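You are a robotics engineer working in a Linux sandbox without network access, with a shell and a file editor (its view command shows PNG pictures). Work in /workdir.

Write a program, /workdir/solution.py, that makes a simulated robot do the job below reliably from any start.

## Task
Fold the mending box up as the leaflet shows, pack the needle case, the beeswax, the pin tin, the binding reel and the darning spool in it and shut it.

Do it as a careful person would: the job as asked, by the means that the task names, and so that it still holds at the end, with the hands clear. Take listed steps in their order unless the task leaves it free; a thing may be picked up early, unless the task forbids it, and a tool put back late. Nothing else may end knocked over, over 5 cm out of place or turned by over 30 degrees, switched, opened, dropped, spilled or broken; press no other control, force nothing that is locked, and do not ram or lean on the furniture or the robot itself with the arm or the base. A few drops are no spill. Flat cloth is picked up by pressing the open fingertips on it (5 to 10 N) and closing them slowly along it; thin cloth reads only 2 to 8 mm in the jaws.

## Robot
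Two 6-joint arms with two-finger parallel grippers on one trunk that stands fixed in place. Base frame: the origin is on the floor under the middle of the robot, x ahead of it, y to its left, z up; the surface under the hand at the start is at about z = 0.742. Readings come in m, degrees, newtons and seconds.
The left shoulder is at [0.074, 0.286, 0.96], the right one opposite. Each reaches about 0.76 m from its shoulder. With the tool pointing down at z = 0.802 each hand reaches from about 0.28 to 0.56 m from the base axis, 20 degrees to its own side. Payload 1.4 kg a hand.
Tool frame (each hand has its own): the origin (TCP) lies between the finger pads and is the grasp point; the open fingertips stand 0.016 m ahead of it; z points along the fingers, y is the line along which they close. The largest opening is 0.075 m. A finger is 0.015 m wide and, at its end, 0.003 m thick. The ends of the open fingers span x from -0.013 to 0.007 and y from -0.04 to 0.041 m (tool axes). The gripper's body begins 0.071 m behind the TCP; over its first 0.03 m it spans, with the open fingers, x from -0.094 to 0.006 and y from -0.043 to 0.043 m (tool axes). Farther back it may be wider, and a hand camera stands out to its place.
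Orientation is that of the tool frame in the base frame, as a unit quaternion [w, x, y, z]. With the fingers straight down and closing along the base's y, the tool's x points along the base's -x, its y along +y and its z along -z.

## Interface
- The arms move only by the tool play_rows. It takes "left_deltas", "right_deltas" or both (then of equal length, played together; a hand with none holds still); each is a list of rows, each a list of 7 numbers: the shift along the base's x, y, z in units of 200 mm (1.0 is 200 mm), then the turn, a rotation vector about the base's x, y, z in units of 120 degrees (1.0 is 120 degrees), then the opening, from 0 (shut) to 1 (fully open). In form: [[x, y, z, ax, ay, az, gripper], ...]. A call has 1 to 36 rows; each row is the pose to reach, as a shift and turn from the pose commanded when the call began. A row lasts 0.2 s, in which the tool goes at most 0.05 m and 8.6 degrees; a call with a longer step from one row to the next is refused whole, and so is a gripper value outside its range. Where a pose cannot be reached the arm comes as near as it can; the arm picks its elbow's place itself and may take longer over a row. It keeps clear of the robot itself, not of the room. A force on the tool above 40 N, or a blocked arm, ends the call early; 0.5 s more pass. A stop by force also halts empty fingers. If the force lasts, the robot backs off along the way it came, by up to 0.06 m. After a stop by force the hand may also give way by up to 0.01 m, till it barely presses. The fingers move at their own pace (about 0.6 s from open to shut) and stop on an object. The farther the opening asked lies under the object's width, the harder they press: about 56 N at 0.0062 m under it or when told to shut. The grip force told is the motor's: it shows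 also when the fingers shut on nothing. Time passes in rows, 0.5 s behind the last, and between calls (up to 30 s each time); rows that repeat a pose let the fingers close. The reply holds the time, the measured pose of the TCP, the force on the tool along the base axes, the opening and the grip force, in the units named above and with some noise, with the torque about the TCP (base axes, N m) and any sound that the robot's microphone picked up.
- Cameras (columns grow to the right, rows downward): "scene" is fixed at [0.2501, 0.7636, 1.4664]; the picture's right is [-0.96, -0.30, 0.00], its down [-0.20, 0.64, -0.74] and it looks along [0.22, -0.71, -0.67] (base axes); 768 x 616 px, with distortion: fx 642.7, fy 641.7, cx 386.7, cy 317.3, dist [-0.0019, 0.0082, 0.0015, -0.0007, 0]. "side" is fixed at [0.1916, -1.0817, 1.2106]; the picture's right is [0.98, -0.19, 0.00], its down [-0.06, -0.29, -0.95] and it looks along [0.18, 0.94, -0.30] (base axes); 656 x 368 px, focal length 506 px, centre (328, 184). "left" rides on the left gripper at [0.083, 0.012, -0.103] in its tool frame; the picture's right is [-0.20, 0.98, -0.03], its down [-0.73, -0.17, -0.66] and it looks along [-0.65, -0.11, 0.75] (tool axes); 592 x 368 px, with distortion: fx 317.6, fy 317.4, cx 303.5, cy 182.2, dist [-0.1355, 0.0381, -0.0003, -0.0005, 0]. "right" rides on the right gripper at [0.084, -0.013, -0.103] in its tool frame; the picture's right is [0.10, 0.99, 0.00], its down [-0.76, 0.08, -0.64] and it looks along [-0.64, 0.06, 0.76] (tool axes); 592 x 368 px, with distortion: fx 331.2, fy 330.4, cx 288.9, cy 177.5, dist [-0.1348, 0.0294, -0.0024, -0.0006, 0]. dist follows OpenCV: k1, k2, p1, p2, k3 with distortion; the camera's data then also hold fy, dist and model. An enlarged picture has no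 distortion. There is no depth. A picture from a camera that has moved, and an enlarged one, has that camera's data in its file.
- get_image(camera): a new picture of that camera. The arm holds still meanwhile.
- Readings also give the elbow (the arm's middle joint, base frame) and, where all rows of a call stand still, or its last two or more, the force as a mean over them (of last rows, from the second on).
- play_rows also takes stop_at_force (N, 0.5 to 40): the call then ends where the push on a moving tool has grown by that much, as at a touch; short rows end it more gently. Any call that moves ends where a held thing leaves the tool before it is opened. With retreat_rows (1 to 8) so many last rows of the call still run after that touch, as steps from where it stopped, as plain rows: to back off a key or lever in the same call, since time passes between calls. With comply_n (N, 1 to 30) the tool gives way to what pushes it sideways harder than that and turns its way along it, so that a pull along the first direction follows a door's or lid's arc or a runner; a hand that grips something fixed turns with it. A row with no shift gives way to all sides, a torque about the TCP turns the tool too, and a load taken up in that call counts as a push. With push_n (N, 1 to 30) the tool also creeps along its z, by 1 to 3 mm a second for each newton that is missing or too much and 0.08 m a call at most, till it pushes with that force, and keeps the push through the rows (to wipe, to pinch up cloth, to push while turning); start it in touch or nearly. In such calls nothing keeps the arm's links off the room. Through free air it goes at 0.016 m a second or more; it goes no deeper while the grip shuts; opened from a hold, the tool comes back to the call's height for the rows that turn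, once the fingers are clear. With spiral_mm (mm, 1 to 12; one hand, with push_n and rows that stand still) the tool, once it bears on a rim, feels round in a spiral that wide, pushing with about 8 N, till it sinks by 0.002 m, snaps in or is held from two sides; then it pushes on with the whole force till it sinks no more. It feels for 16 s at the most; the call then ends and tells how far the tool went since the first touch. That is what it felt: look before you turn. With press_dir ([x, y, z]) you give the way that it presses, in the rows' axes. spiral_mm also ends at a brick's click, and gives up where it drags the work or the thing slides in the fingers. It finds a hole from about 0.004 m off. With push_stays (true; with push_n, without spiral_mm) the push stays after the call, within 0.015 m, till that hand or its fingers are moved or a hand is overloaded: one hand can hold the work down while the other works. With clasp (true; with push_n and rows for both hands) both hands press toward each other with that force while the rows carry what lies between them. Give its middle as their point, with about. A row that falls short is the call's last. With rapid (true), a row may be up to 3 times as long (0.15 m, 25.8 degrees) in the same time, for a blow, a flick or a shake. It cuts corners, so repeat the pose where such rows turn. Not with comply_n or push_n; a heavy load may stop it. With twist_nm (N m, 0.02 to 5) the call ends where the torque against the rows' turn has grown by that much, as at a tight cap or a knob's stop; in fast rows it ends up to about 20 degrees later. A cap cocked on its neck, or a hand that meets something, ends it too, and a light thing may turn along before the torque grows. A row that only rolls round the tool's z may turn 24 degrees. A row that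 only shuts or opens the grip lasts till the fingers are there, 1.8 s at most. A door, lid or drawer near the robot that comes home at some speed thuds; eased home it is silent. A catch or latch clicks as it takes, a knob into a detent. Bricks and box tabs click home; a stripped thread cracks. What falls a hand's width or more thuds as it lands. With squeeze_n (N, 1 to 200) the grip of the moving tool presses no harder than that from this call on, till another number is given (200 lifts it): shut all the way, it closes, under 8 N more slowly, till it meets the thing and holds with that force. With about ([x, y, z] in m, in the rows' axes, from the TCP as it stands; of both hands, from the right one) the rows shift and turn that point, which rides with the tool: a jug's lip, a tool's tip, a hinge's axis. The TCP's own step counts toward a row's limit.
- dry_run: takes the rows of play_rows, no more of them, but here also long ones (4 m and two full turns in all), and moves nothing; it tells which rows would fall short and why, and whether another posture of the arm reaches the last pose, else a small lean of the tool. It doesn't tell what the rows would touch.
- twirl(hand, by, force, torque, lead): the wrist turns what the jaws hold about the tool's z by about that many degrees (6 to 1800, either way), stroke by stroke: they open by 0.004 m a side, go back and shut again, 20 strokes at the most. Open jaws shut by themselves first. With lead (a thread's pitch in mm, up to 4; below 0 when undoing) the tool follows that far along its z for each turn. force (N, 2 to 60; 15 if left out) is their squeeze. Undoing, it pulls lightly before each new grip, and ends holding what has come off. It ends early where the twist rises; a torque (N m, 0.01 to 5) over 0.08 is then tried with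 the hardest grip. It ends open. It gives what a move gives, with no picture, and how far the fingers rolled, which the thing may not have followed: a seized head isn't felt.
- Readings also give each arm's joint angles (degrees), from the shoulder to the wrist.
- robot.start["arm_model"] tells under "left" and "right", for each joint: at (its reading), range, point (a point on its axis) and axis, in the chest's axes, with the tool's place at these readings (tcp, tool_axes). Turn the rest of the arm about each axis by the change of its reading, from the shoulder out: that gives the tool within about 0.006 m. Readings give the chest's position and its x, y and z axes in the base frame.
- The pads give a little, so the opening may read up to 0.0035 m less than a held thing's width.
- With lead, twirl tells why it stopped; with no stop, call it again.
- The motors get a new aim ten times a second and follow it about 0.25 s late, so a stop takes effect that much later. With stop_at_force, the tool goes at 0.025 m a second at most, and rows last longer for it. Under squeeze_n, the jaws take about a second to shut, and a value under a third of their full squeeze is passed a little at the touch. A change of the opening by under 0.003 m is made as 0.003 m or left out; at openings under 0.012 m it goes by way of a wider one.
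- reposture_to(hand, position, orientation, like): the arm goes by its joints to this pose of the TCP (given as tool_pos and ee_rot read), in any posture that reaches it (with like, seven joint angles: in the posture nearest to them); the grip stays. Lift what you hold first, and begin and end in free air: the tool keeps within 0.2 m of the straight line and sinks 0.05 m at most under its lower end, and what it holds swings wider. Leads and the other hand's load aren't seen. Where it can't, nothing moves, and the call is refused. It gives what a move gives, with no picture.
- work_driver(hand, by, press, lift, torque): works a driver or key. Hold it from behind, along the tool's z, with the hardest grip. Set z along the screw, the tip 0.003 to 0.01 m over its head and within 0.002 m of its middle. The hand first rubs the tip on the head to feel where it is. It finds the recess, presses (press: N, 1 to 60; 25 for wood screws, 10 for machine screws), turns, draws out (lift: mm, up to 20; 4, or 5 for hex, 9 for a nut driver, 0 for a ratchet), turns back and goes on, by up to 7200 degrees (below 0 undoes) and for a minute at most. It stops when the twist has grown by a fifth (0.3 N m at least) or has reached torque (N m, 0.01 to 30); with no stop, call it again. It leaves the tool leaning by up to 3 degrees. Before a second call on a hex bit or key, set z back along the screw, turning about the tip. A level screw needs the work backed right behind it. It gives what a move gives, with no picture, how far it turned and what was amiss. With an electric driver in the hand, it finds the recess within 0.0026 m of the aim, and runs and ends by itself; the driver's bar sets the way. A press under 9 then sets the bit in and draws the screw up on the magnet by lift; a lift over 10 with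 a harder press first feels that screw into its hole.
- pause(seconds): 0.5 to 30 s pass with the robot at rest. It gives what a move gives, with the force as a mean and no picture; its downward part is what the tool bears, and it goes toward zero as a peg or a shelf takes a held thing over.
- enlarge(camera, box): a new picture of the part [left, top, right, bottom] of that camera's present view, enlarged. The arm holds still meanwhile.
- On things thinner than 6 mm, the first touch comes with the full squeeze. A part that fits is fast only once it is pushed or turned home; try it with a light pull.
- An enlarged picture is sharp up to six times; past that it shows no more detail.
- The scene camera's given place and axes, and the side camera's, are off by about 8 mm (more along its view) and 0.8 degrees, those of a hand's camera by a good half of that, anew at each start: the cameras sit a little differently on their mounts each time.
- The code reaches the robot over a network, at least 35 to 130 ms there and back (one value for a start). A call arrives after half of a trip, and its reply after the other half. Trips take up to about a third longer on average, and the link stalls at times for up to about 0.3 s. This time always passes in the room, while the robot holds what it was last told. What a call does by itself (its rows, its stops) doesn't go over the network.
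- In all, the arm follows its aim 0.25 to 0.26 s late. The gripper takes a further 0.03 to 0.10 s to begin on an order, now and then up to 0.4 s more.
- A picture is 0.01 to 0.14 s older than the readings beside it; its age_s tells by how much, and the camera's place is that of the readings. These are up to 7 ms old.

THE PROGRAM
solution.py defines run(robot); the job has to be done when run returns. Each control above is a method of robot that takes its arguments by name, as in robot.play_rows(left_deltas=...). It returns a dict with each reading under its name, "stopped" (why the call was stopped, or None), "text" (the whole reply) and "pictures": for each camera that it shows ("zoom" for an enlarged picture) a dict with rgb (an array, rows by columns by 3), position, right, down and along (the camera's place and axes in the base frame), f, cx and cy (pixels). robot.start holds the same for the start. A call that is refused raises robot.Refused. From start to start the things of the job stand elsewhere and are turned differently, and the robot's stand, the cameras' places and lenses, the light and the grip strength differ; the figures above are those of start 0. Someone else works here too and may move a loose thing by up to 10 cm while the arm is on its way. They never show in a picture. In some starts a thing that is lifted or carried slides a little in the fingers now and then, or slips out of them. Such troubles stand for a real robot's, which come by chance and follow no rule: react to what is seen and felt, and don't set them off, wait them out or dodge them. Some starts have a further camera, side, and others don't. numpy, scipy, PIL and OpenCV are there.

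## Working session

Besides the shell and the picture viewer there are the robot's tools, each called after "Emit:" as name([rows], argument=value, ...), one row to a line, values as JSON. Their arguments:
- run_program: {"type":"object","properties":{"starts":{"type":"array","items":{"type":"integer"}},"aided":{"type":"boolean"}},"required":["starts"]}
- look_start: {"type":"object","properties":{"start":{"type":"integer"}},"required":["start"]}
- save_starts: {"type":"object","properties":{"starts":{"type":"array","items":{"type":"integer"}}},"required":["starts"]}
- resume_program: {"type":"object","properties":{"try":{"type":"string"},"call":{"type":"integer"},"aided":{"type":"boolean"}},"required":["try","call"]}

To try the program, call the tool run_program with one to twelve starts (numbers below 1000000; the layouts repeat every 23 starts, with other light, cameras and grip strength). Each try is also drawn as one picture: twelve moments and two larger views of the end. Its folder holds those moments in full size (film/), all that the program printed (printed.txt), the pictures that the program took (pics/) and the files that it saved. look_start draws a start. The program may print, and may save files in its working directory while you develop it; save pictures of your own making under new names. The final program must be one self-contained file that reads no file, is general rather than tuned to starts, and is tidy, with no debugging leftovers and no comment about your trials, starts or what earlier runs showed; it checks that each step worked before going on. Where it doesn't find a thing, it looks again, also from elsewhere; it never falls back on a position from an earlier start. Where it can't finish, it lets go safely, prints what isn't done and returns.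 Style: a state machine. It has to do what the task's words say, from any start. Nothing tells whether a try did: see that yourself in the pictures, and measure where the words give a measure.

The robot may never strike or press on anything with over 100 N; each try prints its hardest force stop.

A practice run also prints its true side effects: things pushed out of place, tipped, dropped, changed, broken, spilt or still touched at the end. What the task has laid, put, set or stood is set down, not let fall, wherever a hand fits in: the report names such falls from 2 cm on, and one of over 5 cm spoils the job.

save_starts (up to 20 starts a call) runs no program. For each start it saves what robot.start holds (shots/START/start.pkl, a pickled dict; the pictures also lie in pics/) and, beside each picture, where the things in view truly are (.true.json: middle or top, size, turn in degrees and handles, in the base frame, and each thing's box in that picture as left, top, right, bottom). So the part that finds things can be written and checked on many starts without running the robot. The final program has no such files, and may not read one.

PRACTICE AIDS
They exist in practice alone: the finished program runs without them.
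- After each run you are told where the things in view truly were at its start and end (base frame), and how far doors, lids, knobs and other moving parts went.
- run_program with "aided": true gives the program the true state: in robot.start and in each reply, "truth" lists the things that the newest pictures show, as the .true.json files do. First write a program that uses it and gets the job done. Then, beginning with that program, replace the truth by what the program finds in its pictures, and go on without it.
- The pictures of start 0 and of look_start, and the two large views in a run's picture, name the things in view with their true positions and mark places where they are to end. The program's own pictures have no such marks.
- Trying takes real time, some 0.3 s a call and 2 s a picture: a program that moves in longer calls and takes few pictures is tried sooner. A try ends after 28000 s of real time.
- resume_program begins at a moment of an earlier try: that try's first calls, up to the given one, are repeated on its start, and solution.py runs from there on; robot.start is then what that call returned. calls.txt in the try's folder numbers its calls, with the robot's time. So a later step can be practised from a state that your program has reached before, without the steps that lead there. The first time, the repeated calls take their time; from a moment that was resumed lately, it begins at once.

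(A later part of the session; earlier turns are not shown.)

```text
truly, at the start (base frame, m): mending box middle [0.344, 0.243, 0.74], turned -102.0 degrees; needle case middle [0.4, -0.188, 0.756], turned -132.0 degrees; mending box inside top [0.346, 0.243, 0.742], turned -102.0 degrees; beeswax middle [0.408, -0.084, 0.757], turned 165.0 degrees; pin tin middle [0.487, -0.129, 0.758], turned 168.0 degrees; binding reel middle [0.539, -0.154, 0.758], turned -106.0 degrees; darning spool middle [0.471, -0.178, 0.763], turned -79.0 degrees; mending box right side middle [0.32, 0.133, 0.74], turned to 0.0 degrees (shut 90.0, open 0.0); mending box right front ear middle [0.222, 0.154, 0.74], turned to -0.0 degrees (shut 90.0, open 0.0); mending box front wall middle [0.248, 0.264, 0.74], turned to -0.0 degrees (shut 90.0, open 0.0); mending box right back ear middle [0.416, 0.112, 0.74], turned to 0.0 degrees (shut 90.0, open 0.0); mending box wall top middle [0.224, 0.27, 0.74], turned to -0.0 degrees (shut 90.0, open 0.0); mending box inner wall middle [0.2, 0.275, 0.74], turned to 0.0 degrees (shut 90.0, open 0.0); mending box back wall middle [0.44, 0.223, 0.74], turned to -0.0 degrees (shut 90.0, open 0.0); mending box left side middle [0.368, 0.354, 0.74], turned to 0.0 degrees (shut 90.0, open 0.0); mending box left front ear middle [0.27, 0.375, 0.74], turned to -0.0 degrees (shut 90.0, open 0.0)
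truly, at the end (base frame, m): mending box middle [0.333, 0.202, 0.74], turned -57.0 degrees; needle case middle [0.4, -0.188, 0.756], turned -132.0 degrees; mending box inside top [0.334, 0.203, 0.742], turned -57.0 degrees; beeswax middle [0.408, -0.084, 0.757], turned 165.0 degrees; pin tin middle [0.487, -0.129, 0.758], turned 168.0 degrees; binding reel middle [0.539, -0.154, 0.758], turned -106.0 degrees; darning spool middle [0.471, -0.178, 0.763], turned -79.0 degrees; mending box left side middle [0.281, 0.28, 0.762], turned to 86.1 degrees (shut 90.0, open 0.0); mending box left back ear middle [0.364, 0.332, 0.762], turned to 3.4 degrees (shut 90.0, open 0.0); mending box left front ear middle [0.196, 0.228, 0.761], turned to -8.4 degrees (shut 90.0, open 0.0); mending box left lid wing middle [0.438, 0.395, 0.74], turned to 0.0 degrees (shut 90.0, open 0.0); mending box back wall middle [0.415, 0.256, 0.74], turned to 0.0 degrees (shut 90.0, open 0.0); mending box front wall middle [0.251, 0.148, 0.74], turned to 0.0 degrees (shut 90.0, open 0.0); mending box wall top middle [0.23, 0.134, 0.74], turned to 0.0 degrees (shut 90.0, open 0.0); mending box inner wall middle [0.209, 0.121, 0.74], turned to 0.0 degrees (shut 90.0, open 0.0); mending box lid middle [0.492, 0.307, 0.74], turned to -0.0 degrees (shut 90.0, open 0.0)
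truly, parts that move: mending box right side turns from 90 (shut) to 0 (open) degrees: 0 at the start, 0 to 1.2 on the way, 0 at the end; mending box right front ear turns from 90 (shut) to 0 (open) degrees: -0 at the start, -0 to 0.2 on the way, 0.1 at the end; mending box front wall turns from 90 (shut) to 0 (open) degrees: -0 at the start, -0.2 to -0 on the way, 0 at the end; mending box right back ear turns from 90 (shut) to 0 (open) degrees: 0 at the start, 0 to 3.5 on the way, 0 at the end; mending box wall top turns from 90 (shut) to 0 (open) degrees: -0 at the start, -0 to -0 on the way, 0 at the end; mending box inner wall turns from 90 (shut) to 0 (open) degrees: 0 at the start, 0 to 0 on the way, 0 at the end; mending box back wall turns from 90 (shut) to 0 (open) degrees: -0 at the start, -0.2 to 3.8 on the way, 0 at the end; mending box left side turns from 90 (shut) to 0 (open) degrees: 0 at the start, 0 to 145.1 on the way, 86.1 at the end
Not done: raise the side walls, fold in the ears, raise the front wall, square the side walls, lock the front wall, press the tabs home, raise the back wall, fold the wings and the flap, pack the items, shut the lid.

start 237: the program ran to its end; ended at 1622 s after 1013 calls; force stops 0; side effects: none; picture: runs/057_start237/film.png
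truly, at the start (base frame, m): mending box middle [0.267, 0.282, 0.731], turned -81.0 degrees; needle case middle [0.397, -0.044, 0.748], turned -69.0 degrees; mending box inside top [0.268, 0.282, 0.733], turned -81.0 degrees; beeswax middle [0.364, 0.012, 0.749], turned 110.0 degrees; pin tin middle [0.454, 0.055, 0.749], turned -2.0 degrees; binding reel middle [0.54, 0.003, 0.749], turned -17.0 degrees; darning spool middle [0.476, -0.018, 0.755], turned -37.0 degrees; mending box right side middle [0.284, 0.17, 0.731], turned to 0.0 degrees (shut 90.0, open 0.0); mending box right back ear middle [0.381, 0.186, 0.731], turned to 0.0 degrees (shut 90.0, open 0.0); mending box back wall middle [0.364, 0.297, 0.731], turned to 0.0 degrees (shut 90.0, open 0.0); notions board middle [0.456, -0.008, 0.735], turned -73.0 degrees; mending box right lid wing middle [0.474, 0.21, 0.731], turned to 0.0 degrees (shut 90.0, open 0.0); mending box right front ear middle [0.185, 0.155, 0.731], turned to -0.0 degrees (shut 90.0, open 0.0); mending box lid middle [0.456, 0.311, 0.731], turned to 0.0 degrees (shut 90.0, open 0.0); mending box front wall middle [0.17, 0.267, 0.731], turned to -0.0 degrees (shut 90.0, open 0.0); mending box wall top middle [0.145, 0.263, 0.731], turned to -0.0 degrees (shut 90.0, open 0.0)
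truly, at the end (base frame, m): mending box middle [0.379, 0.324, 0.731], turned -155.0 degrees; needle case middle [0.436, 0.319, 0.741], turned -125.0 degrees; mending box inside top [0.38, 0.322, 0.733], turned -155.0 degrees; beeswax middle [0.352, 0.276, 0.743], turned -124.0 degrees; pin tin middle [0.326, 0.329, 0.743], turned -53.0 degrees; binding reel middle [0.375, 0.319, 0.742], turned -8.0 degrees; darning spool middle [0.413, 0.369, 0.749], turned -87.0 degrees; mending box wall top middle [0.348, 0.391, 0.775], turned to 80.6 degrees (shut 90.0, open 0.0); mending box right front ear middle [0.29, 0.363, 0.753], turned to 89.5 degrees (shut 90.0, open 0.0); mending box front wall middle [0.347, 0.394, 0.753], turned to 89.4 degrees (shut 90.0, open 0.0); mending box inner wall middle [0.35, 0.387, 0.754], turned to 98.3 degrees (shut 90.0, open 0.0); mending box lid flap middle [0.352, 0.383, 0.753], turned to 85.1 degrees (shut 90.0, open 0.0); mending box right side middle [0.296, 0.285, 0.753], turned to 89.4 degrees (shut 90.0, open 0.0); mending box right lid wing middle [0.302, 0.283, 0.756], turned to 88.4 degrees (shut 90.0, open 0.0); mending box lid middle [0.382, 0.318, 0.772], turned to 94.4 degrees (shut 90.0, open 0.0); mending box left front ear middle [0.407, 0.418, 0.753], turned to 89.5 degrees (shut 90.0, open 0.0)
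truly, parts that move: mending box right side turns from 90 (shut) to 0 (open) degrees: 0 at the start, 0 to 144.9 on the way, 89.4 at the end; mending box right back ear turns from 90 (shut) to 0 (open) degrees: 0 at the start, -16.7 to 150.6 on the way, 89.5 at the end; mending box back wall turns from 90 (shut) to 0 (open) degrees: 0 at the start, -1.1 to 90.6 on the way, 87.2 at the end; mending box right lid wing turns from 90 (shut) to 0 (open) degrees: 0 at the start, 0 to 149.4 on the way, 88.4 at the end; mending box right front ear turns from 90 (shut) to 0 (open) degrees: -0 at the start, -8.2 to 149.8 on the way, 89.5 at the end; mending box lid turns from 90 (shut) to 0 (open) degrees: 0 at the start, -1.5 to 94.4 on the way, 94.4 at the end; mending box front wall turns from 90 (shut) to 0 (open) degrees: -0 at the start, -0 to 90.7 on the way, 89.4 at the end; mending box wall top turns from 90 (shut) to 0 (open) degrees: -0 at the start, -0 to 98.3 on the way, 80.6 at the end
The box is folded, packed and shut.

start 239: the program ran to its end; ended at 2173 s after 1278 calls; force stops 0; side effects: none; picture: runs/057_start239/film.png
truly, at the start (base frame, m): mending box middle [0.411, 0.292, 0.735], turned 23.0 degrees; needle case middle [0.473, -0.258, 0.752], turned -101.0 degrees; mending box inside top [0.41, 0.294, 0.736], turned 23.0 degrees; beeswax middle [0.405, -0.215, 0.752], turned 174.0 degrees; pin tin middle [0.515, -0.092, 0.752], turned 23.0 degrees; binding reel middle [0.43, -0.17, 0.752], turned -26.0 degrees; darning spool middle [0.522, -0.192, 0.756], turned -88.0 degrees; mending box left front ear middle [0.346, 0.155, 0.735], turned to -0.0 degrees (shut 90.0, open 0.0); mending box left side middle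 [0.307, 0.247, 0.735], turned to 0.0 degrees (shut 90.0, open 0.0); mending box wall top middle [0.459, 0.179, 0.735], turned to -0.0 degrees (shut 90.0, open 0.0); mending box front wall middle [0.449, 0.202, 0.735], turned to -0.0 degrees (shut 90.0, open 0.0); mending box inner wall middle [0.469, 0.156, 0.735], turned to 0.0 degrees (shut 90.0, open 0.0); mending box left back ear middle [0.268, 0.337, 0.735], turned to 0.0 degrees (shut 90.0, open 0.0); mending box back wall middle [0.372, 0.382, 0.735], turned to -0.0 degrees (shut 90.0, open 0.0); mending box right front ear middle [0.554, 0.244, 0.735], turned to -0.0 degrees (shut 90.0, open 0.0); mending box right side middle [0.515, 0.337, 0.735], turned to 0.0 degrees (shut 90.0, open 0.0)
truly, at the end (base frame, m): mending box middle [0.333, 0.114, 0.735], turned -9.0 degrees; needle case middle [0.332, 0.117, 0.746], turned -99.0 degrees; mending box inside top [0.334, 0.116, 0.736], turned -9.0 degrees; beeswax middle [0.384, 0.135, 0.747], turned 81.0 degrees; pin tin middle [0.285, 0.093, 0.747], turned -62.0 degrees; binding reel middle [0.378, 0.081, 0.747], turned 11.0 degrees; darning spool middle [0.29, 0.153, 0.751], turned 8.0 degrees; mending box left back ear middle [0.278, 0.197, 0.757], turned to 89.3 degrees (shut 90.0, open 0.0); mending box back wall middle [0.345, 0.191, 0.757], turned to 87.1 degrees (shut 90.0, open 0.0); mending box left lid wing middle [0.247, 0.133, 0.76], turned to 87.4 degrees (shut 90.0, open 0.0); mending box left side middle [0.243, 0.129, 0.757], turned to 89.4 degrees (shut 90.0, open 0.0); mending box lid middle [0.334, 0.121, 0.776], turned to 94.5 degrees (shut 90.0, open 0.0); mending box right back ear middle [0.411, 0.177, 0.757], turned to 89.3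 degrees (shut 90.0, open 0.0)
truly, parts that move: mending box left front ear turns from 90 (shut) to 0 (open) degrees: -0 at the start, -1 to 157.1 on the way, 89.5 at the end; mending box left side turns from 90 (shut) to 0 (open) degrees: 0 at the start, -0.2 to 142.9 on the way, 89.4 at the end; mending box wall top turns from 90 (shut) to 0 (open) degrees: -0 at the start, -0 to 98.3 on the way, 80.5 at the end; mending box front wall turns from 90 (shut) to 0 (open) degrees: -0 at the start, -0.1 to 91.3 on the way, 89.4 at the end; mending box inner wall turns from 90 (shut) to 0 (open) degrees: 0 at the start, 0 to 109.4 on the way, 98.4 at the end; mending box left back ear turns from 90 (shut) to 0 (open) degrees: 0 at the start, -11.6 to 151.5 on the way, 89.3 at the end; mending box back wall turns from 90 (shut) to 0 (open) degrees: -0 at the start, -1.1 to 90.6 on the way, 87.1 at the end; mending box right front ear turns from 90 (shut) to 0 (open) degrees: -0 at the start, -14.9 to 151.8 on the way, 89.5 at the end
The box is folded, packed and shut.

start 246: the program ran to its end; ended at 1871 s after 1122 calls; force stops 0; side effects: none; picture: runs/057_start246/film.png
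truly, at the start (base frame, m): mending box middle [0.405, 0.317, 0.732], turned 12.0 degrees; needle case middle [0.405, -0.018, 0.749], turned -128.0 degrees; mending box inside top [0.404, 0.318, 0.734], turned 12.0 degrees; beeswax middle [0.388, 0.054, 0.75], turned 118.0 degrees; pin tin middle [0.328, -0.003, 0.75], turned -63.0 degrees; binding reel middle [0.269, -0.001, 0.75], turned -15.0 degrees; darning spool middle [0.316, 0.072, 0.756], turned -108.0 degrees; mending box left side middle [0.294, 0.293, 0.732], turned to 0.0 degrees (shut 90.0, open 0.0); mending box left front ear middle [0.316, 0.195, 0.732], turned to -0.0 degrees (shut 90.0, open 0.0); mending box left back ear middle [0.274, 0.388, 0.732], turned to 0.0 degrees (shut 90.0, open 0.0); mending box front wall middle [0.426, 0.221, 0.732], turned to -0.0 degrees (shut 90.0, open 0.0); mending box wall top middle [0.431, 0.196, 0.732], turned to -0.0 degrees (shut 90.0, open 0.0); mending box inner wall middle [0.436, 0.172, 0.732], turned to 0.0 degrees (shut 90.0, open 0.0); mending box back wall middle [0.384, 0.413, 0.732], turned to -0.0 degrees (shut 90.0, open 0.0); mending box left lid wing middle [0.263, 0.484, 0.732], turned to 0.0 degrees (shut 90.0, open 0.0); mending box right side middle [0.515, 0.341, 0.732], turned to 0.0 degrees (shut 90.0, open 0.0)
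truly, at the end (base frame, m): mending box middle [0.297, 0.274, 0.732], turned -95.0 degrees; needle case middle [0.297, 0.272, 0.743], turned 85.0 degrees; mending box inside top [0.299, 0.273, 0.734], turned -95.0 degrees; beeswax middle [0.274, 0.319, 0.744], turned 25.0 degrees; pin tin middle [0.267, 0.23, 0.744], turned 80.0 degrees; binding reel middle [0.338, -0.003, 0.75], turned 22.0 degrees; darning spool middle [0.334, 0.317, 0.75], turned -9.0 degrees; mending box left front ear middle [0.23, 0.345, 0.754], turned to 89.5 degrees (shut 90.0, open 0.0); mending box wall top middle [0.224, 0.28, 0.776], turned to 80.2 degrees (shut 90.0, open 0.0); mending box left side middle [0.306, 0.365, 0.754], turned to 88.9 degrees (shut 90.0, open 0.0); mending box inner wall middle [0.228, 0.28, 0.755], turned to 98.7 degrees (shut 90.0, open 0.0); mending box front wall middle [0.221, 0.28, 0.754], turned to 89.4 degrees (shut 90.0, open 0.0); mending box left back ear middle [0.377, 0.334, 0.754], turned to 88.3 degrees (shut 90.0, open 0.0); mending box right front ear middle [0.219, 0.216, 0.754], turned to 89.5 degrees (shut 90.0, open 0.0); mending box left lid wing middle [0.466, 0.347, 0.815], turned to 87.6 degrees (shut 90.0, open 0.0); mending box right side middle [0.29, 0.182, 0.754], turned to 89.6 degrees (shut 90.0, open 0.0)
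truly, parts that move: mending box left side turns from 90 (shut) to 0 (open) degrees: 0 at the start, -0.2 to 143.6 on the way, 88.9 at the end; mending box left front ear turns from 90 (shut) to 0 (open) degrees: -0 at the start, -16.7 to 148.6 on the way, 89.5 at the end; mending box left back ear turns from 90 (shut) to 0 (open) degrees: 0 at the start, -14.4 to 150.3 on the way, 88.3 at the end; mending box front wall turns from 90 (shut) to 0 (open) degrees: -0 at the start, -2.8 to 90.8 on the way, 89.4 at the end; mending box wall top turns from 90 (shut) to 0 (open) degrees: -0 at the start, -0 to 98.4 on the way, 80.2 at the end; mending box inner wall turns from 90 (shut) to 0 (open) degrees: 0 at the start, 0 to 110 on the way, 98.7 at the end; mending box back wall turns from 90 (shut) to 0 (open) degrees: -0 at the start, -1.1 to 84.6 on the way, 36.9 at the end; mending box left lid wing turns from 90 (shut) to 0 (open) degrees: 0 at the start, 0 to 147.1 on the way, 87.6 at the end
Not done: pack the items, shut the lid.
Trouble in trying to pack the items: the fingers missed the pin tin.
Trouble in trying to pack the items: the move was cut short: stopped in row 8 (left hand): the held thing left the tool; the commanded pose is now the measured one.
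Trouble in trying to pack the items: the binding reel is nowhere to be seen.
Trouble in trying to pack the items: the binding reel has been moved.

start 247: the program ran to its end; ended at 1611 s after 947 calls; force stops 0; side effects: none; picture: runs/057_start247/film.png
truly, at the start (base frame, m): mending box middle [0.341, 0.143, 0.747], turned -96.0 degrees; needle case middle [0.352, -0.123, 0.764], turned -152.0 degrees; mending box inside top [0.342, 0.143, 0.748], turned -96.0 degrees; beeswax middle [0.426, -0.11, 0.764], turned 164.0 degrees; pin tin middle [0.451, -0.177, 0.765], turned 144.0 degrees; binding reel middle [0.449, -0.232, 0.765], turned -92.0 degrees; darning spool middle [0.366, -0.195, 0.768], turned -109.0 degrees; mending box right side middle [0.329, 0.03, 0.747], turned to 0.0 degrees (shut 90.0, open 0.0); mending box front wall middle [0.243, 0.153, 0.747], turned to -0.0 degrees (shut 90.0, open 0.0); mending box right front ear middle [0.229, 0.041, 0.747], turned to -0.0 degrees (shut 90.0, open 0.0); mending box wall top middle [0.218, 0.156, 0.747], turned to -0.0 degrees (shut 90.0, open 0.0); mending box inner wall middle [0.194, 0.159, 0.747], turned to 0.0 degrees (shut 90.0, open 0.0); mending box back wall middle [0.438, 0.133, 0.747], turned to -0.0 degrees (shut 90.0, open 0.0); mending box right back ear middle [0.426, 0.02, 0.747], turned to 0.0 degrees (shut 90.0, open 0.0); notions board middle [0.42, -0.166, 0.75], turned -162.0 degrees; mending box left side middle [0.353, 0.256, 0.747], turned to 0.0 degrees (shut 90.0, open 0.0)
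truly, at the end (base frame, m): mending box middle [0.392, 0.08, 0.747], turned 33.0 degrees; needle case middle [0.445, 0.082, 0.758], turned -116.0 degrees; mending box inside top [0.391, 0.082, 0.748], turned 33.0 degrees; beeswax middle [0.369, 0.031, 0.758], turned -146.0 degrees; pin tin middle [0.337, 0.081, 0.759], turned 102.0 degrees; binding reel middle [0.392, 0.082, 0.759], turned -164.0 degrees; darning spool middle [0.417, 0.133, 0.763], turned 0.0 degrees; mending box back wall middle [0.349, 0.145, 0.768], turned to 87.3 degrees (shut 90.0, open 0.0); mending box right back ear middle [0.407, 0.178, 0.768], turned to 89.7 degrees (shut 90.0, open 0.0); notions board middle [0.42, -0.166, 0.75], turned -162.0 degrees; mending box left back ear middle [0.295, 0.104, 0.768], turned to 89.5 degrees (shut 90.0, open 0.0)
truly, parts that move: mending box right side turns from 90 (shut) to 0 (open) degrees: 0 at the start, 0 to 143.1 on the way, 88.7 at the end; mending box front wall turns from 90 (shut) to 0 (open) degrees: -0 at the start, -0.3 to 90.9 on the way, 89.4 at the end; mending box right front ear turns from 90 (shut) to 0 (open) degrees: -0 at the start, -12.5 to 149.4 on the way, 89.5 at the end; mending box wall top turns from 90 (shut) to 0 (open) degrees: -0 at the start, -0 to 98.6 on the way, 80.5 at the end; mending box inner wall turns from 90 (shut) to 0 (open) degrees: 0 at the start, 0 to 109.3 on the way, 98.5 at the end; mending box back wall turns from 90 (shut) to 0 (open) degrees: -0 at the start, -1.2 to 90.6 on the way, 87.3 at the end; mending box right back ear turns from 90 (shut) to 0 (open) degrees: 0 at the start, -15 to 155.7 on the way, 89.7 at the end; mending box left side turns from 90 (shut) to 0 (open) degrees: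 0 at the start, 0 to 145.1 on the way, 89 at the end
The box is folded, packed and shut.

start 250: the program ran to its end; ended at 1563 s after 954 calls; force stops 0; side effects: none; picture: runs/057_start250/film.png
truly, at the start (base frame, m): mending box middle [0.35, 0.143, 0.74], turned -74.0 degrees; needle case middle [0.394, -0.136, 0.756], turned 169.0 degrees; mending box inside top [0.351, 0.143, 0.741], turned -74.0 degrees; beeswax middle [0.368, -0.085, 0.757], turned 19.0 degrees; pin tin middle [0.448, -0.064, 0.758], turned 161.0 degrees; binding reel middle [0.544, -0.154, 0.758], turned 10.0 degrees; darning spool middle [0.461, -0.145, 0.762], turned 82.0 degrees; mending box front wall middle [0.255, 0.116, 0.74], turned to -0.0 degrees (shut 90.0, open 0.0); mending box wall top middle [0.231, 0.109, 0.74], turned to -0.0 degrees (shut 90.0, open 0.0); mending box inner wall middle [0.208, 0.103, 0.74], turned to -0.0 degrees (shut 90.0, open 0.0); mending box right side middle [0.381, 0.034, 0.74], turned to 0.0 degrees (shut 90.0, open 0.0); mending box right front ear middle [0.284, 0.007, 0.74], turned to -0.0 degrees (shut 90.0, open 0.0); mending box left side middle [0.319, 0.252, 0.74], turned to 0.0 degrees (shut 90.0, open 0.0); mending box left front ear middle [0.223, 0.224, 0.74], turned to -0.0 degrees (shut 90.0, open 0.0); mending box back wall middle [0.444, 0.17, 0.74], turned to -0.0 degrees (shut 90.0, open 0.0); notions board middle [0.444, -0.119, 0.743], turned -99.0 degrees
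truly, at the end (base frame, m): mending box middle [0.4, 0.287, 0.74], turned -145.0 degrees; needle case middle [0.384, 0.235, 0.75], turned -175.0 degrees; mending box inside top [0.401, 0.285, 0.741], turned -145.0 degrees; beeswax middle [0.458, 0.285, 0.751], turned 65.0 degrees; pin tin middle [0.423, 0.334, 0.752], turned -162.0 degrees; binding reel middle [0.396, 0.282, 0.752], turned -43.0 degrees; darning spool middle [0.347, 0.281, 0.756], turned 164.0 degrees; mending box wall top middle [0.358, 0.347, 0.784], turned to 80.7 degrees (shut 90.0, open 0.0); mending box right front ear middle [0.305, 0.309, 0.762], turned to 89.5 degrees (shut 90.0, open 0.0); mending box front wall middle [0.356, 0.349, 0.762], turned to 89.4 degrees (shut 90.0, open 0.0); mending box inner wall middle [0.36, 0.344, 0.763], turned to 98.3 degrees (shut 90.0, open 0.0); mending box lid flap middle [0.362, 0.34, 0.761], turned to 84.8 degrees (shut 90.0, open 0.0); mending box left front ear middle [0.41, 0.384, 0.761], turned to 89.6 degrees (shut 90.0, open 0.0); mending box lid middle [0.404, 0.281, 0.781], turned to 94.8 degrees (shut 90.0, open 0.0); mending box right side middle [0.325, 0.234, 0.762], turned to 89.5 degrees (shut 90.0, open 0.0); mending box right lid wing middle [0.332, 0.232, 0.764], turned to 88.3 degrees (shut 90.0, open 0.0)
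truly, parts that move: mending box front wall turns from 90 (shut) to 0 (open) degrees: -0 at the start, -0 to 91 on the way, 89.4 at the end; mending box wall top turns from 90 (shut) to 0 (open) degrees: -0 at the start, -0 to 98.8 on the way, 80.7 at the end; mending box inner wall turns from 90 (shut) to 0 (open) degrees: -0 at the start, -0 to 109.7 on the way, 98.3 at the end; mending box right side turns from 90 (shut) to 0 (open) degrees: 0 at the start, 0 to 142.2 on the way, 89.5 at the end; mending box right front ear turns from 90 (shut) to 0 (open) degrees: -0 at the start, -10.3 to 154.2 on the way, 89.5 at the end; mending box left side turns from 90 (shut) to 0 (open) degrees: 0 at the start, 0 to 145.3 on the way, 90.1 at the end; mending box left front ear turns from 90 (shut) to 0 (open) degrees: -0 at the start, -21.2 to 150.4 on the way, 89.6 at the end; mending box back wall turns from 90 (shut) to 0 (open) degrees: -0 at the start, -1.3 to 90.6 on the way, 87.2 at the end
The box is folded, packed and shut.
```

```bash
cd /workdir; for d in runs/057_*; do echo "== $d"; grep -h STUCK $d/log.txt | cut -c1-200; done; echo; cat runs/057_start236/printed.txt | cut -c1-250 | tail -20
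```

```text
== runs/057_start228
== runs/057_start229
[59 96s] STUCK find the box Traceback (most recent call last):
== runs/057_start232
[400 770s] STUCK fold in the ears the box has been moved
[417 804s] STUCK fold in the ears the box has been moved
[434 837s] STUCK fold in the ears the box has been moved
== runs/057_start233
[59 94s] STUCK find the box Traceback (most recent call last):
== runs/057_start234
== runs/057_start235
[811 1388s] STUCK pack the items the fingers missed the binding reel
== runs/057_start236
== runs/057_start237
== runs/057_start239
== runs/057_start246
[928 1573s] STUCK pack the items the fingers missed the pin tin
[970 1638s] STUCK pack the items the move was cut short: stopped in row 8 (left hand): the held thing left the tool; the commanded pose is now the measured one
[1025 1721s] STUCK pack the items the binding reel is nowhere to be seen
[1064 1779s] STUCK pack the items the binding reel has been moved
[1078 1801s] STUCK pack the items the binding reel is nowhere to be seen
[1092 1824s] STUCK pack the items the binding reel is nowhere to be seen
[1106 1846s] STUCK pack the items the binding reel is nowhere to be seen
[1120 1867s] STUCK pack the items the binding reel is nowhere to be seen
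== runs/057_start247
== runs/057_start250

Not done: raise the side walls, fold in the ears, raise the front wall, square the side walls, lock the front wall, press the tabs home, raise the back wall, fold the wings and the flap, pack the items, shut the lid.
```

```bash
cd /workdir && cat src/job.py
```

```text
# ---------------------------------------------------------------------------------------------
# The job, as a state machine. After every action the next state is read from what was seen.
# ---------------------------------------------------------------------------------------------

POSTURES = [dict(tilt=tilt, bearing=bearing, roll=roll, follow=follow) for tilt, step in ((0, 360), (20, 60), (40, 45))
            for bearing in range(0, 360, step) for roll in range(0, 360, 45) for follow in (0, 0.7)]
State = namedtuple('State', 'task due action tries')


class Job(Hands):
    def __init__(self, robot):
        super().__init__(robot)
        self.ready, self.upset = False, False
        self.squared, self.packed, self.bends, self.tries = set(), set(), {}, Counter()

    def states(self):
        """The states in the leaflet's order: the task, whether it is still due, its action, and how often that may run."""
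        def open_tray(due):
            return lambda: not self.box.locked and due()

        return [State('clear the hands', lambda: self.upset, self.recover, 30),
                State('find the box', lambda: not self.ready, self.prepare, 3),
                State('raise the side walls', open_tray(lambda: self.under(70, SIDES)), self.raise_side, 16),
                State('fold in the ears', self.open_ears, self.fold_ear, 14),
                State('raise the front wall', open_tray(lambda: self.under(14, ['front'])), lambda: self.rock('front', [65], 0), 5),
                State('square the side walls', open_tray(lambda: set(SIDES) - self.squared), self.square_side, 14),
                State('lock the front wall', lambda: not self.box.locked, self.roll_front, 6),
                State('press the tabs home', lambda: self.clicks < 2 and self.tries['press the tabs home'] < 4, self.seat_tabs, 4),
                State('raise the back wall', lambda: self.under(22, ['back']), self.raise_back, 5),
                State('fold the wings and the flap', lambda: not self.lid_down() and self.under(82, WINGS) + self.under(42, ['flap']), self.fold_edge, 14),
                State('pack the items', lambda: len(self.packed) < len(KINDS), self.pack, 20),
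                State('shut the lid', lambda: self.box['back'] + self.box['lid'] < 176, self.shut, 5)]

    def run(self):
        """Go from state to state till nothing is due, or a state has had its tries or runs into the same trouble again and again."""
        troubles = Counter()
        while state := next((state for state in self.states() if state.due()), None):
            if self.tries[state.task] == state.tries or max(troubles.values(), default=0) > 4:
                break
            if self.ready and not self.tries[state.task]: save(self, state.task.split()[0] + '_' + state.task.split()[2])  #D
            self.tries[state.task] += 1
            try:
                state.action()
                self.setbacks *= state.action == self.recover
            except Exception as trouble:
                log('STUCK', state.task, trouble if isinstance(trouble, Stuck) else __import__('traceback').format_exc()); save(self, 'stuck%d' % SPY.n)  #D
                troubles[state.task, str(trouble)] += 1
                self.upset, self.setbacks = True, self.setbacks + 1
        with suppress(Stuck, self.robot.Refused):
            self.let_go()
        final(self)  #D
        if state:
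            print('Not done: %s.' % ', '.join(state.task for state in self.states()[1:] if state.due()))
            print(*('Trouble in trying to %s: %s.' % pair for pair in troubles), sep='\n')
        else:
            print('The box is folded, packed and shut.')

    def under(self, angle, creases):
        return [name for name in creases if self.box[name] < angle]

    def open_ears(self):
        """The ears that are neither folded in nor held by the wall behind them."""
        return [ear for ear in self.under(80, EARS) if self.under(40, ['front' if ear.startswith('ear') else 'back']) and ear in self.box.loose]

    def lid_down(self):
        return self.box['back'] + self.box['lid'] > 135

    def overbend(self, crease, usual, wanted):
        """How far to bend a crease: farther than last time, if it then sprang back a little too far."""
        short = wanted - self.box[crease]
        return np.clip(self.bends.get(crease, 0) + min(short, 10), usual, usual + 20) if short < 22 else usual

    def bend(self, steps):
        plan = self.work(steps)
        self.bends[plan.step.worked[0]] = plan.option.get('angle', 0)

    def recover(self):
        self.let_go()
        if self.ready:
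            self.survey(*self.worked)
        self.upset = False

    def prepare(self):
        self.find_blank()
        self.map_ground([self.fixed_shot(min(self.fixed))])
        shots = [shot for arm in self.arms for shot in self.calibrate(arm)]
        for y in (0.35, 0.1, -0.1):
            shots += self.view_from(vec(0.42, y, self.table), 0.42)
        self.park(*self.arms)
        self.refind_blank()
        self.map_ground(shots + [self.fixed_shot(min(self.fixed))])
        self.seek_items(KINDS)
        self.ground.mark_board(self.items.values())
        show_ground(self, shots)  #D
        self.ready = True

    def raise_side(self):
        """A flat side wall gives no hold; so one of its ears is lifted first, and the wall swung up by that in two goes."""
        steps = []
        for side in self.under(70, SIDES):
            ears = ['ear' + side[-1], 'rear' + side[-1]]
            if self.box[side] < 25 and len(self.under(18, ears)) == 2:
                steps += [Step(ear_lift, choices(ear=[ear], flip=FLIPS, follow=[0.35]), [ear], pin=(20, FLOOR)) for ear in ears]
            else:
                ear = max(ears, key=self.box.angles.get)
                angle, backward, dwell = (85, 0, 0) if self.box[side] < 25 else (152, 12, 10)
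                options = choices(ear=[ear], twist=(0, 12, 24, 36), skew=range(-50, 71, 15), flip=FLIPS, angle=[angle], backward=[backward])
                steps.append(Step(side_fold, options, [side, ear], dwell))
        self.work(steps)

    def fold_ear(self):
        self.bend([Step(ear_fold, [dict(posture, ear=ear, angle=self.overbend(ear, 153, 89)) for posture in POSTURES], [ear], 8, (12, FLOOR))
                   for ear in self.open_ears()])
        self.squared.clear()

    def rock(self, crease, angles, dwell):
        options = choices(crease=[crease], side=SIDES, along=(40, 28), skew=(0, 10, 20, 30, 38, 42, 46), flip=FLIPS, angle=angles)
        self.work([Step(rocking, options, [crease], dwell)])

    def raise_back(self):
        self.rock('back', (90, 84, 78), 10)

    def square_side(self):
        steps = [carry_step([side], [], [95 - self.box[side]], worked=[side], dwell=5) for side in SIDES if side not in self.squared]
        self.squared.update(self.work(steps).step.worked)

    def roll_front(self):
        """The narrow top cannot be told from the inner wall by sight, but it is always the first to bend."""
        curl = self.box['top'] + self.box['inner']
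        top = min(0.9 * curl, 56)
        self.box = self.box.bent(top=top, inner=curl - top)
        self.squared, self.clicks = set(), 0
        options = choices(x=(-30, 0, 30), skew=(-40, -20, 0, 20, 40), flip=FLIPS, tilt=(20, 30, 40))
        try:
            self.work([Step(rolling, options, ['front', 'inner'], pin=(25, list(itertools.product((-50, -25, 0, 25, 50), (10, 35)))))])
        except Cramped:
            self.raise_back()  # With its lid off the table the carton needs less room.

    def seat_tabs(self):
        x, force = [(0, 22), (50, 26), (-50, 26), (0, 30)][self.tries['press the tabs home'] - 1]
        self.work([Step(seating, choices(x=[x], force=[force], skew=(-20, 0, 20), roll=range(0, 360, 30)), ['front'])])

    def fold_edge(self):
        """Wings take two goes, as the wrist cannot turn far enough for one."""
        bends = [('flap', self.overbend('flap', 108, 52), 0)] if self.box['flap'] < 42 else []
        bends += [(wing, 100, 0) if self.box[wing] < 30 else (wing, self.overbend(wing, 150, 89), 10) for wing in self.under(82, WINGS)]
        self.bend([Step(edge_fold, choices(panel=[panel], along=(-40, 40), skew=range(-60, 61, 15), flip=FLIPS, twist=(0, 18, 35),
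                                           sink=(0, 20, 40) if panel == 'flap' else (0, 25), angle=[angle]), [panel], dwell) for panel, angle, dwell in bends])

    def pack(self):
        """Pack the item that is hardest to reach; after the last one, see that all lie where the lid can shut over them."""
        self.worked, left = (), [name for name in KINDS if name not in self.packed]
        found = set(left) - set(self.seek_items(left))
        if not found:
            raise Stuck('the %s is nowhere to be seen' % left[0])
        name = max(sorted(found), key=lambda name: min(np.linalg.norm(self.items[name].T[:3, 3] - arm.base) for arm in self.arms))
        self.transfer(name)
        self.packed.add(name)
        if len(self.packed) == len(KINDS):
            unseen = self.spot_items(KINDS, self.view_from(self.box.at(0, 0), 0.26))
            if unseen:
                self.seek_items(unseen)
            self.packed = {name for name, item in self.items.items() if stowed(self.box, item)}
            self.survey()

    def shut(self):
        def team_at(*terms):
            if self.box not in stocks:
                stocks[self.box] = [Repertoire(self.box, step) for step in steps]
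            return self.duet(stocks[self.box][0], stocks[self.box][1:], *terms)

        stocks, skews = {}, range(-45, 46, 15)
        steps = [Step(lid_push, choices(x=(-30, 0, 30), tilt=(30, 40, 52), bearing=range(120, 241, 20), roll=(-30, 0, 30, 150, 180, 210))),
                 Step(steadying, choices(depth=(8, 10, 13), skew=skews, flip=FLIPS)), Step(tucking, choices(x=(-25, 0, 25), skew=skews, flip=FLIPS))]
        push, hold, tuck = self.arrange(team_at)
        self.worked = ('back', 'lid', 'flap')
        self.lower_lid(push, hold)
        self.tuck_flap(push, tuck)
        self.survey('back', 'lid')


def run(robot):
    robot = spy(robot)  #D
    Job(robot).run()
```

```bash
cd /workdir && cat src/hands.py
```

```text
# ---------------------------------------------------------------------------------------------
# Carrying out the steps
# ---------------------------------------------------------------------------------------------

# worked: the creases that it bends. dwell: seconds to hold the bend. pin: the other hand's force, and where it may press.
Step = namedtuple('Step', 'script options worked dwell pin', defaults=((), 0, None))
FLIPS = (1, -1)
WIDTHS = dict(grip=(1, 13), press=(1, 28), nip=(24, 43))
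FLOOR = list(itertools.product((-60, 0, 60), (-45, 0, 45)))
SLOTS = [(0, 2), (-46, -27), (46, -27), (-46, 31), (46, 31)]


def carry_step(panels, route, twists=(0,), **more):
    return Step(carrying, choices(panel=panels, along=(-40, 0, 40), twist=twists, skew=(-45, -20, 0, 20, 45), flip=FLIPS, route=[route]), **more)


class Hands(Planner):
    def __init__(self, robot):
        super().__init__(robot)
        self.worked = ()

    def way(self, plan):
        return plan.step.script(self.box, **plan.option)[0]

    def arrange(self, team_at):
        """The plans that `team_at` gives, after sliding the carton to where it gives good ones if need be."""
        for moves in range(7):
            team = team_at(np.eye(4), -1, 9)
            if worth(team) > (0.3 if moves == 0 else 0.15 - 0.15 * moves):
                return team
            plan = self.slide_plan(team_at, True) or not self.box.locked and self.slide_plan(team_at, False)
            if not plan:
                break
            self.perform(plan)
        if plan:
            raise Stuck('the box does not get to where the hands can work on it')
        if not team:
            raise Cramped('there is no room for the hands')
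        return team

    def slide_plan(self, team_at, turning):
        """A plan for sliding the carton as far toward a better place as one hold allows, or None. It takes a grip to turn it."""
        def steps(route):
            if turning:
                return carry_step(walls, route), Step(towing, choices(ear=ears, tilt=(0, -20, 20), flip=FLIPS, route=[route]))
            return Step(dragging, choices(spot=FLOOR[::2], tilt=(10, 35), bearing=range(0, 360, 90), roll=range(0, 360, 90), route=[route])),

        box = self.box
        walls = [side for side in SIDES if box[side] > 30] + ['front'] * box.locked
        ears = [ear for ear in EARS if 18 < box[ear] < 50 and box[PANELS[ear]['parent']] < 6]
        route = self.better_place(team_at, turning) if walls or ears or not turning else []
        for least, length in itertools.product((0.3, -0.3), range(len(route), 0, -1)):
            for step in steps(route[:length]):
                plan = self.plan(Repertoire(box, step), least=least)
                if plan:
                    return plan

    def work(self, steps):
        """Do whichever of these steps comes easiest."""
        def team_at(*terms):
            if self.box not in stocks:
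                stocks[self.box] = [Repertoire(self.box, step) for step in steps]
            return best_team([self.plan(stock, *terms)] for stock in stocks[self.box])

        stocks = {}
        plan, = self.arrange(team_at)
        self.perform(plan)
        return plan

    def approach(self, plan):
        """Bring the hand to its first station, and give its way for the carton as it is seen from there."""
        log('==', plan.step.script.__name__, plan.arm.side, *['%s=%s' % kv for kv in plan.option.items() if kv[0] not in ('route', 'item', 'others')], plan.merit)  #D
        first = self.way(plan)[0]
        self.travel(plan.arm, plan.arm.reach(first.T), first.gap)
        self.glance(plan.arm)
        return self.way(plan)

    def go(self, arm, way, *phases, speed=0.06, **options):
        self.follow({arm: [(s.T, s.gap, s.push) for s in way if s.phase in phases]}, speed, **options)

    def bear(self, arm, stations):
        """Push through the stations, with as much force as it takes to keep up with them."""
        extra = 0
        for s in stations:
            usual, way = np.linalg.norm(s.push), unit(s.push)
            for _ in range(4):
                force = usual + np.clip(extra, -usual, 5)
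                self.move(arm, shifted(s.T, GIVE * force * way), gap=s.gap, push=force * way, speed=0.04)
                lag = apply(arm.aim, TIP) - arm.tip
                extra = force - usual + 230 * lag @ way
                if lag @ way < 3 * MM or force == usual + 5:
                    break
            trace(self, arm, s)  #D
            if lag @ way > 3 * MM and np.linalg.norm(lag) > 0.018:
                raise Stuck('the card is jammed')

    def lock(self, arm, stations):
        """Work the pinched double wall shut over the floor, then drag it down until its tabs click. The other hand holds against it."""
        def strain(s):
            counter = pinning - 0.3 * s.push * (1, 1, 0)
            self.follow({arm: [(shifted(s.T, GIVE * s.push), s.gap, s.push)], other: [(other.aim, 0.0, counter)]})
            self.take(self.robot.pause(seconds=0.8))

        other = self.other(arm)
        pinning = other.push
        for down in (2, -10, 12, -10, 12, 0):
            strain(stations[0]._replace(gap=0.0, push=self.box.along(0, -15, -down)))
            if arm.width < 0.011:
                break
        if not 0.006 < arm.width < 0.011:
            raise Stuck('the double wall does not close')
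        for s in stations:
            if self.clicks < 2:
                strain(s)
                trace(self, arm, s)  #D
        strain(stations[0]._replace(push=np.zeros(3)))

    def perform(self, plan):
        """Carry out a plan for one hand, and see what has come of it."""
        arm, other, step = plan.arm, self.other(plan.arm), plan.step
        if not step.pin:
            self.park(other, clear_of=[plan.swept])
        else:
            self.park(arm, clear_of=[other.balls(other.reach(plan.pin), 0.0)])
            self.travel(other, other.reach(shifted(plan.pin, 0.04 * UP)), 0.0)
            self.move(other, shifted(plan.pin, 0.004 * UP), speed=0.05)
            self.move(other, push=-step.pin[0] * UP)
        way, self.worked = self.approach(plan), step.worked
        try:
            for phase in dict.fromkeys(s.phase for s in way[1:]):
                part = [s for s in way if s.phase == phase]
                if phase in ('bend', 'raise', 'roll') and part[0].push.any():
                    self.bear(arm, part)
                elif phase == 'nip':
                    self.move(arm, gap=0.0, squeeze_n=6)
                    self.take(self.robot.pause(seconds=1))
                elif phase == 'tow':
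                    self.move(arm, *[s.T for s in part], speed=0.06)
                elif phase == 'lock':
                    self.lock(arm, part)
                else:
                    self.go(arm, way, phase, speed=0.03 if phase in ('meet', 'grip', 'press') else 0.06, squeeze_n=6 if step.script is towing and phase != 'leave' else 200)
                    if phase in ('grip', 'bend', 'lift', 'press'): trace(self, arm, part[-1])  #D
                if phase == 'near':
                    self.settle(arm)
                if phase == 'drag':
                    self.settle(arm, within=3 * MM, free={arm: np.eye(3)[:2]})
                if phase in WIDTHS and not WIDTHS[phase][0] < arm.width / MM < WIDTHS[phase][1]:
                    raise Stuck('the fingers missed the card')
                if phase in ('bend', 'carry') and step.dwell:
                    self.take(self.robot.pause(seconds=step.dwell))
        finally:
            reached = min(reversed(part), key=lambda s: np.dot(apart(s.T, arm.T), (1, 0.1))).box
            self.adopt(reached if step.script in (carrying, towing, dragging) else reached.placed(self.box.T))
        if step.pin:
            self.park(arm)
            self.move(other)
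            self.move(other, shifted(other.aim, 0.04 * UP))
        self.survey(*step.worked)

    def let_go(self):
        """Put back whatever is held, and take both hands away from the work; one that pins the carton goes last."""
        if self.source and self.source[0].width > 0.012:
            arm, way = self.source
            self.travel(arm, arm.reach(way[0].T))
            self.move(arm, way[2].T)
        self.source = None
        for arm in sorted(self.arms, key=lambda arm: -arm.push[2]):
            if self.clearances(arm, arm.q[None], arm.width).min() < 0.03:
                gap = min(arm.width + 0.016, OPEN) if arm.gap < arm.width - MM else arm.gap
                with suppress(Stuck):
                    self.play({arm: [(arm.q, gap, np.zeros(3))]}, 0.05, squeeze_n=200)
                ways = [np.clip(arm.reach(shifted(backed(arm.T, back), (ahead, 0, up))), arm.low, arm.high)
                        for back, ahead, up in ((0.055, 0, 0), (0.035, 0, 0.025), (0, 0, 0.055), (0, 0.03, 0.055))]
                room = [np.minimum(self.clearances(arm, np.linspace(arm.q, q, 8), gap), 0.01).sum() for q in ways]
                self.play({arm: [(ways[np.argmax(room)], gap, np.zeros(3))]}, 0.07)
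            self.park(arm)

    def transfer(self, name, looks=3):
        """Take an item from wherever it is and set it down in the carton. Where the hand finds it elsewhere, it plans again."""
        def team_at(*terms):
            if self.box not in stocks:
                stocks[self.box] = []
                for tilt, yaws in itertools.product((0, 15, -15, 30, -30, 42, -42), [range(0, 360, 15)] if item.round else [(0, 180), (90, 270)]):
                    pick = Repertoire(self.box, Step(picking, choices(item=[item], yaw=yaws, tilt=[tilt], play=(18, 10), others=[others()])))
                    picks = list(filter(None, (self.plan(pick, arms=[arm]) for arm in self.arms)))
                    options = choices(item=[item], yaw=yaws[:1], tilt=[tilt], slot=SLOTS, turn=range(0, 360, 30), others=[others()])
                    stocks[self.box] += itertools.product(picks, [Repertoire(self.box, Step(stowing, options))] if picks else [])
            return best_team([pick, self.plan(stock, *terms, arms=[pick.arm])] for pick, stock in stocks[self.box] if pick.merit > terms[1])

        def others():
            return [other for other in self.items.values() if other.name != name]

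        item, stocks = self.items[name], {}
        self.mind(but=name)
        pick, stow = self.arrange(team_at)
        arm, way = pick.arm, self.way(pick)
        log('== pack', name, arm.side, *['%s=%s' % kv for p in (pick, stow) for kv in p.option.items() if kv[0] not in ('item', 'others')], pick.merit, stow.merit)  #D
        self.park(self.other(arm), clear_of=[pick.swept, stow.swept])
        self.travel(arm, arm.reach(way[0].T), way[0].gap)
        shot = self.hand_shot(arm)
        unseen = self.spot_items([name], [shot]) and self.spot_items([name], self.views_of(item.T[None, :3, 3], 0.11))
        self.mind(but=name)
        seen = self.items[name]
        turn = wrap(2 * (heading(seen.T) - heading(item.T))) / 2
        elsewhere = apart(seen.T, item.T)[0] > 0.012 or abs(turn) > 15 * DEG and not item.round
        if elsewhere and looks > 1:
            return self.transfer(name, looks - 1)
        if elsewhere or unseen and shot.shows(item.balls[:, :3], shot.T).mean() > 0.9:
            raise Stuck('the %s has been moved' % name)
        seen = seen.placed(pose(rot(UP * turn * (not item.round)) @ item.T[:3, :3], (*seen.T[:2, 3], item.T[2, 3])))
        way = picking(self.box, **{**pick.option, 'item': seen})[0]
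        self.go(arm, way, 'near')
        self.settle(arm)
        self.go(arm, way, 'meet', speed=0.04)
        self.settle(arm, within=1.5 * MM)
        self.move(arm, gap=0.0, squeeze_n=14)
        self.take(self.robot.pause(seconds=1))
        log('  grip', arm.width / MM, seen.size / MM)  #D
        if arm.width < 0.012:
            raise Stuck('the fingers missed the %s' % name)
        self.source = arm, way
        self.go(arm, way, 'lift')
        self.travel(arm, arm.reach(self.way(stow)[0].T), margin=0.02)
        self.glance()
        over, near, down, _ = self.way(stow)
        self.move(arm, over.T, near.T, speed=0.06)
        self.settle(arm)
        self.move(arm, shifted(down.T, -3 * MM * UP), speed=0.03)
        if arm.width < 0.012:
            raise Stuck('the %s has slipped out' % name)
        self.source = None
        self.move(arm, gap=arm.width + 9 * MM, speed=0.01)
        self.items[name] = item.placed(self.box.T @ pose(rot(UP * stow.option['turn'] * DEG), vec(*stow.option['slot'], 1.5) * MM))
        self.move(arm, over.T, speed=0.06, squeeze_n=200)
        self.mind()

    def lower_lid(self, push, hold):
        """One hand steadies the tray while the other brings the lid over until its wings are between the walls."""
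        self.park(push.arm, clear_of=[hold.swept])
        steady = self.approach(hold)
        self.go(hold.arm, steady, 'near')
        self.settle(hold.arm)
        self.go(hold.arm, steady, 'meet', 'hold', speed=0.03)
        way = self.approach(push)
        self.go(push.arm, way, 'near')
        self.settle(push.arm)
        self.bear(push.arm, [s for s in way if s.phase == 'raise'])
        self.bear(push.arm, [s for s in way if s.phase == 'lower'])
        self.go(hold.arm, steady, 'leave', speed=0.03)
        self.box = self.box.bent(back=90, lid=58)

    def tuck_flap(self, push, tuck):
        """The second hand takes over the lid, and tucks the flap in while the first stands behind the carton."""
        one, two = push.arm, tuck.arm
        result = find_carton(self.box, self.views_of(self.box.outline(), 0.02) + [self.hand_shot(two)], 0.016, 6, ['lid'])
        check_box(self, result, [], self.box, 'lowered', [])  #D
        if share(result.found)[0] > 50 and share(result.found)[1] > 0.5:
            self.adopt(self.box.placed(result.box.T))
        two.bias = np.zeros(3)
        way, behind = self.approach(tuck), self.way(push)
        self.go(two, way, 'near')
        self.settle(two)
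        self.go(two, way, 'hold', speed=0.03)
        self.go(one, behind, 'round')
        self.settle(one)
        brace, = (s.T for s in behind if s.phase == 'brace')
        self.move(one, brace, speed=0.03)
        back, unloaded = self.box.along(0, 1), (one.bias, two.bias)
        for s in way:
            if s.phase == 'free':
                one.bias, two.bias = unloaded
            if s.phase in ('tuck', 'free', 'shut', 'press'):
                counter = -back * max(s.push @ back, 0)
                self.follow({two: [(shifted(s.T, GIVE * s.push), s.gap, s.push)], one: [(shifted(brace, GIVE * counter), 0.0, counter)]}, 0.03)
                if s.phase == 'tuck':
                    self.settle(one, two, within=1.5 * MM, free={one: [back], two: [back, UP]})
                trace(self, two, s)  #D
        self.take(self.robot.pause(seconds=8))
        self.go(one, behind, 'leave')
        self.go(two, way, 'ease', 'leave')
        self.box = self.box.bent(back=88, lid=93, flap=86)
```

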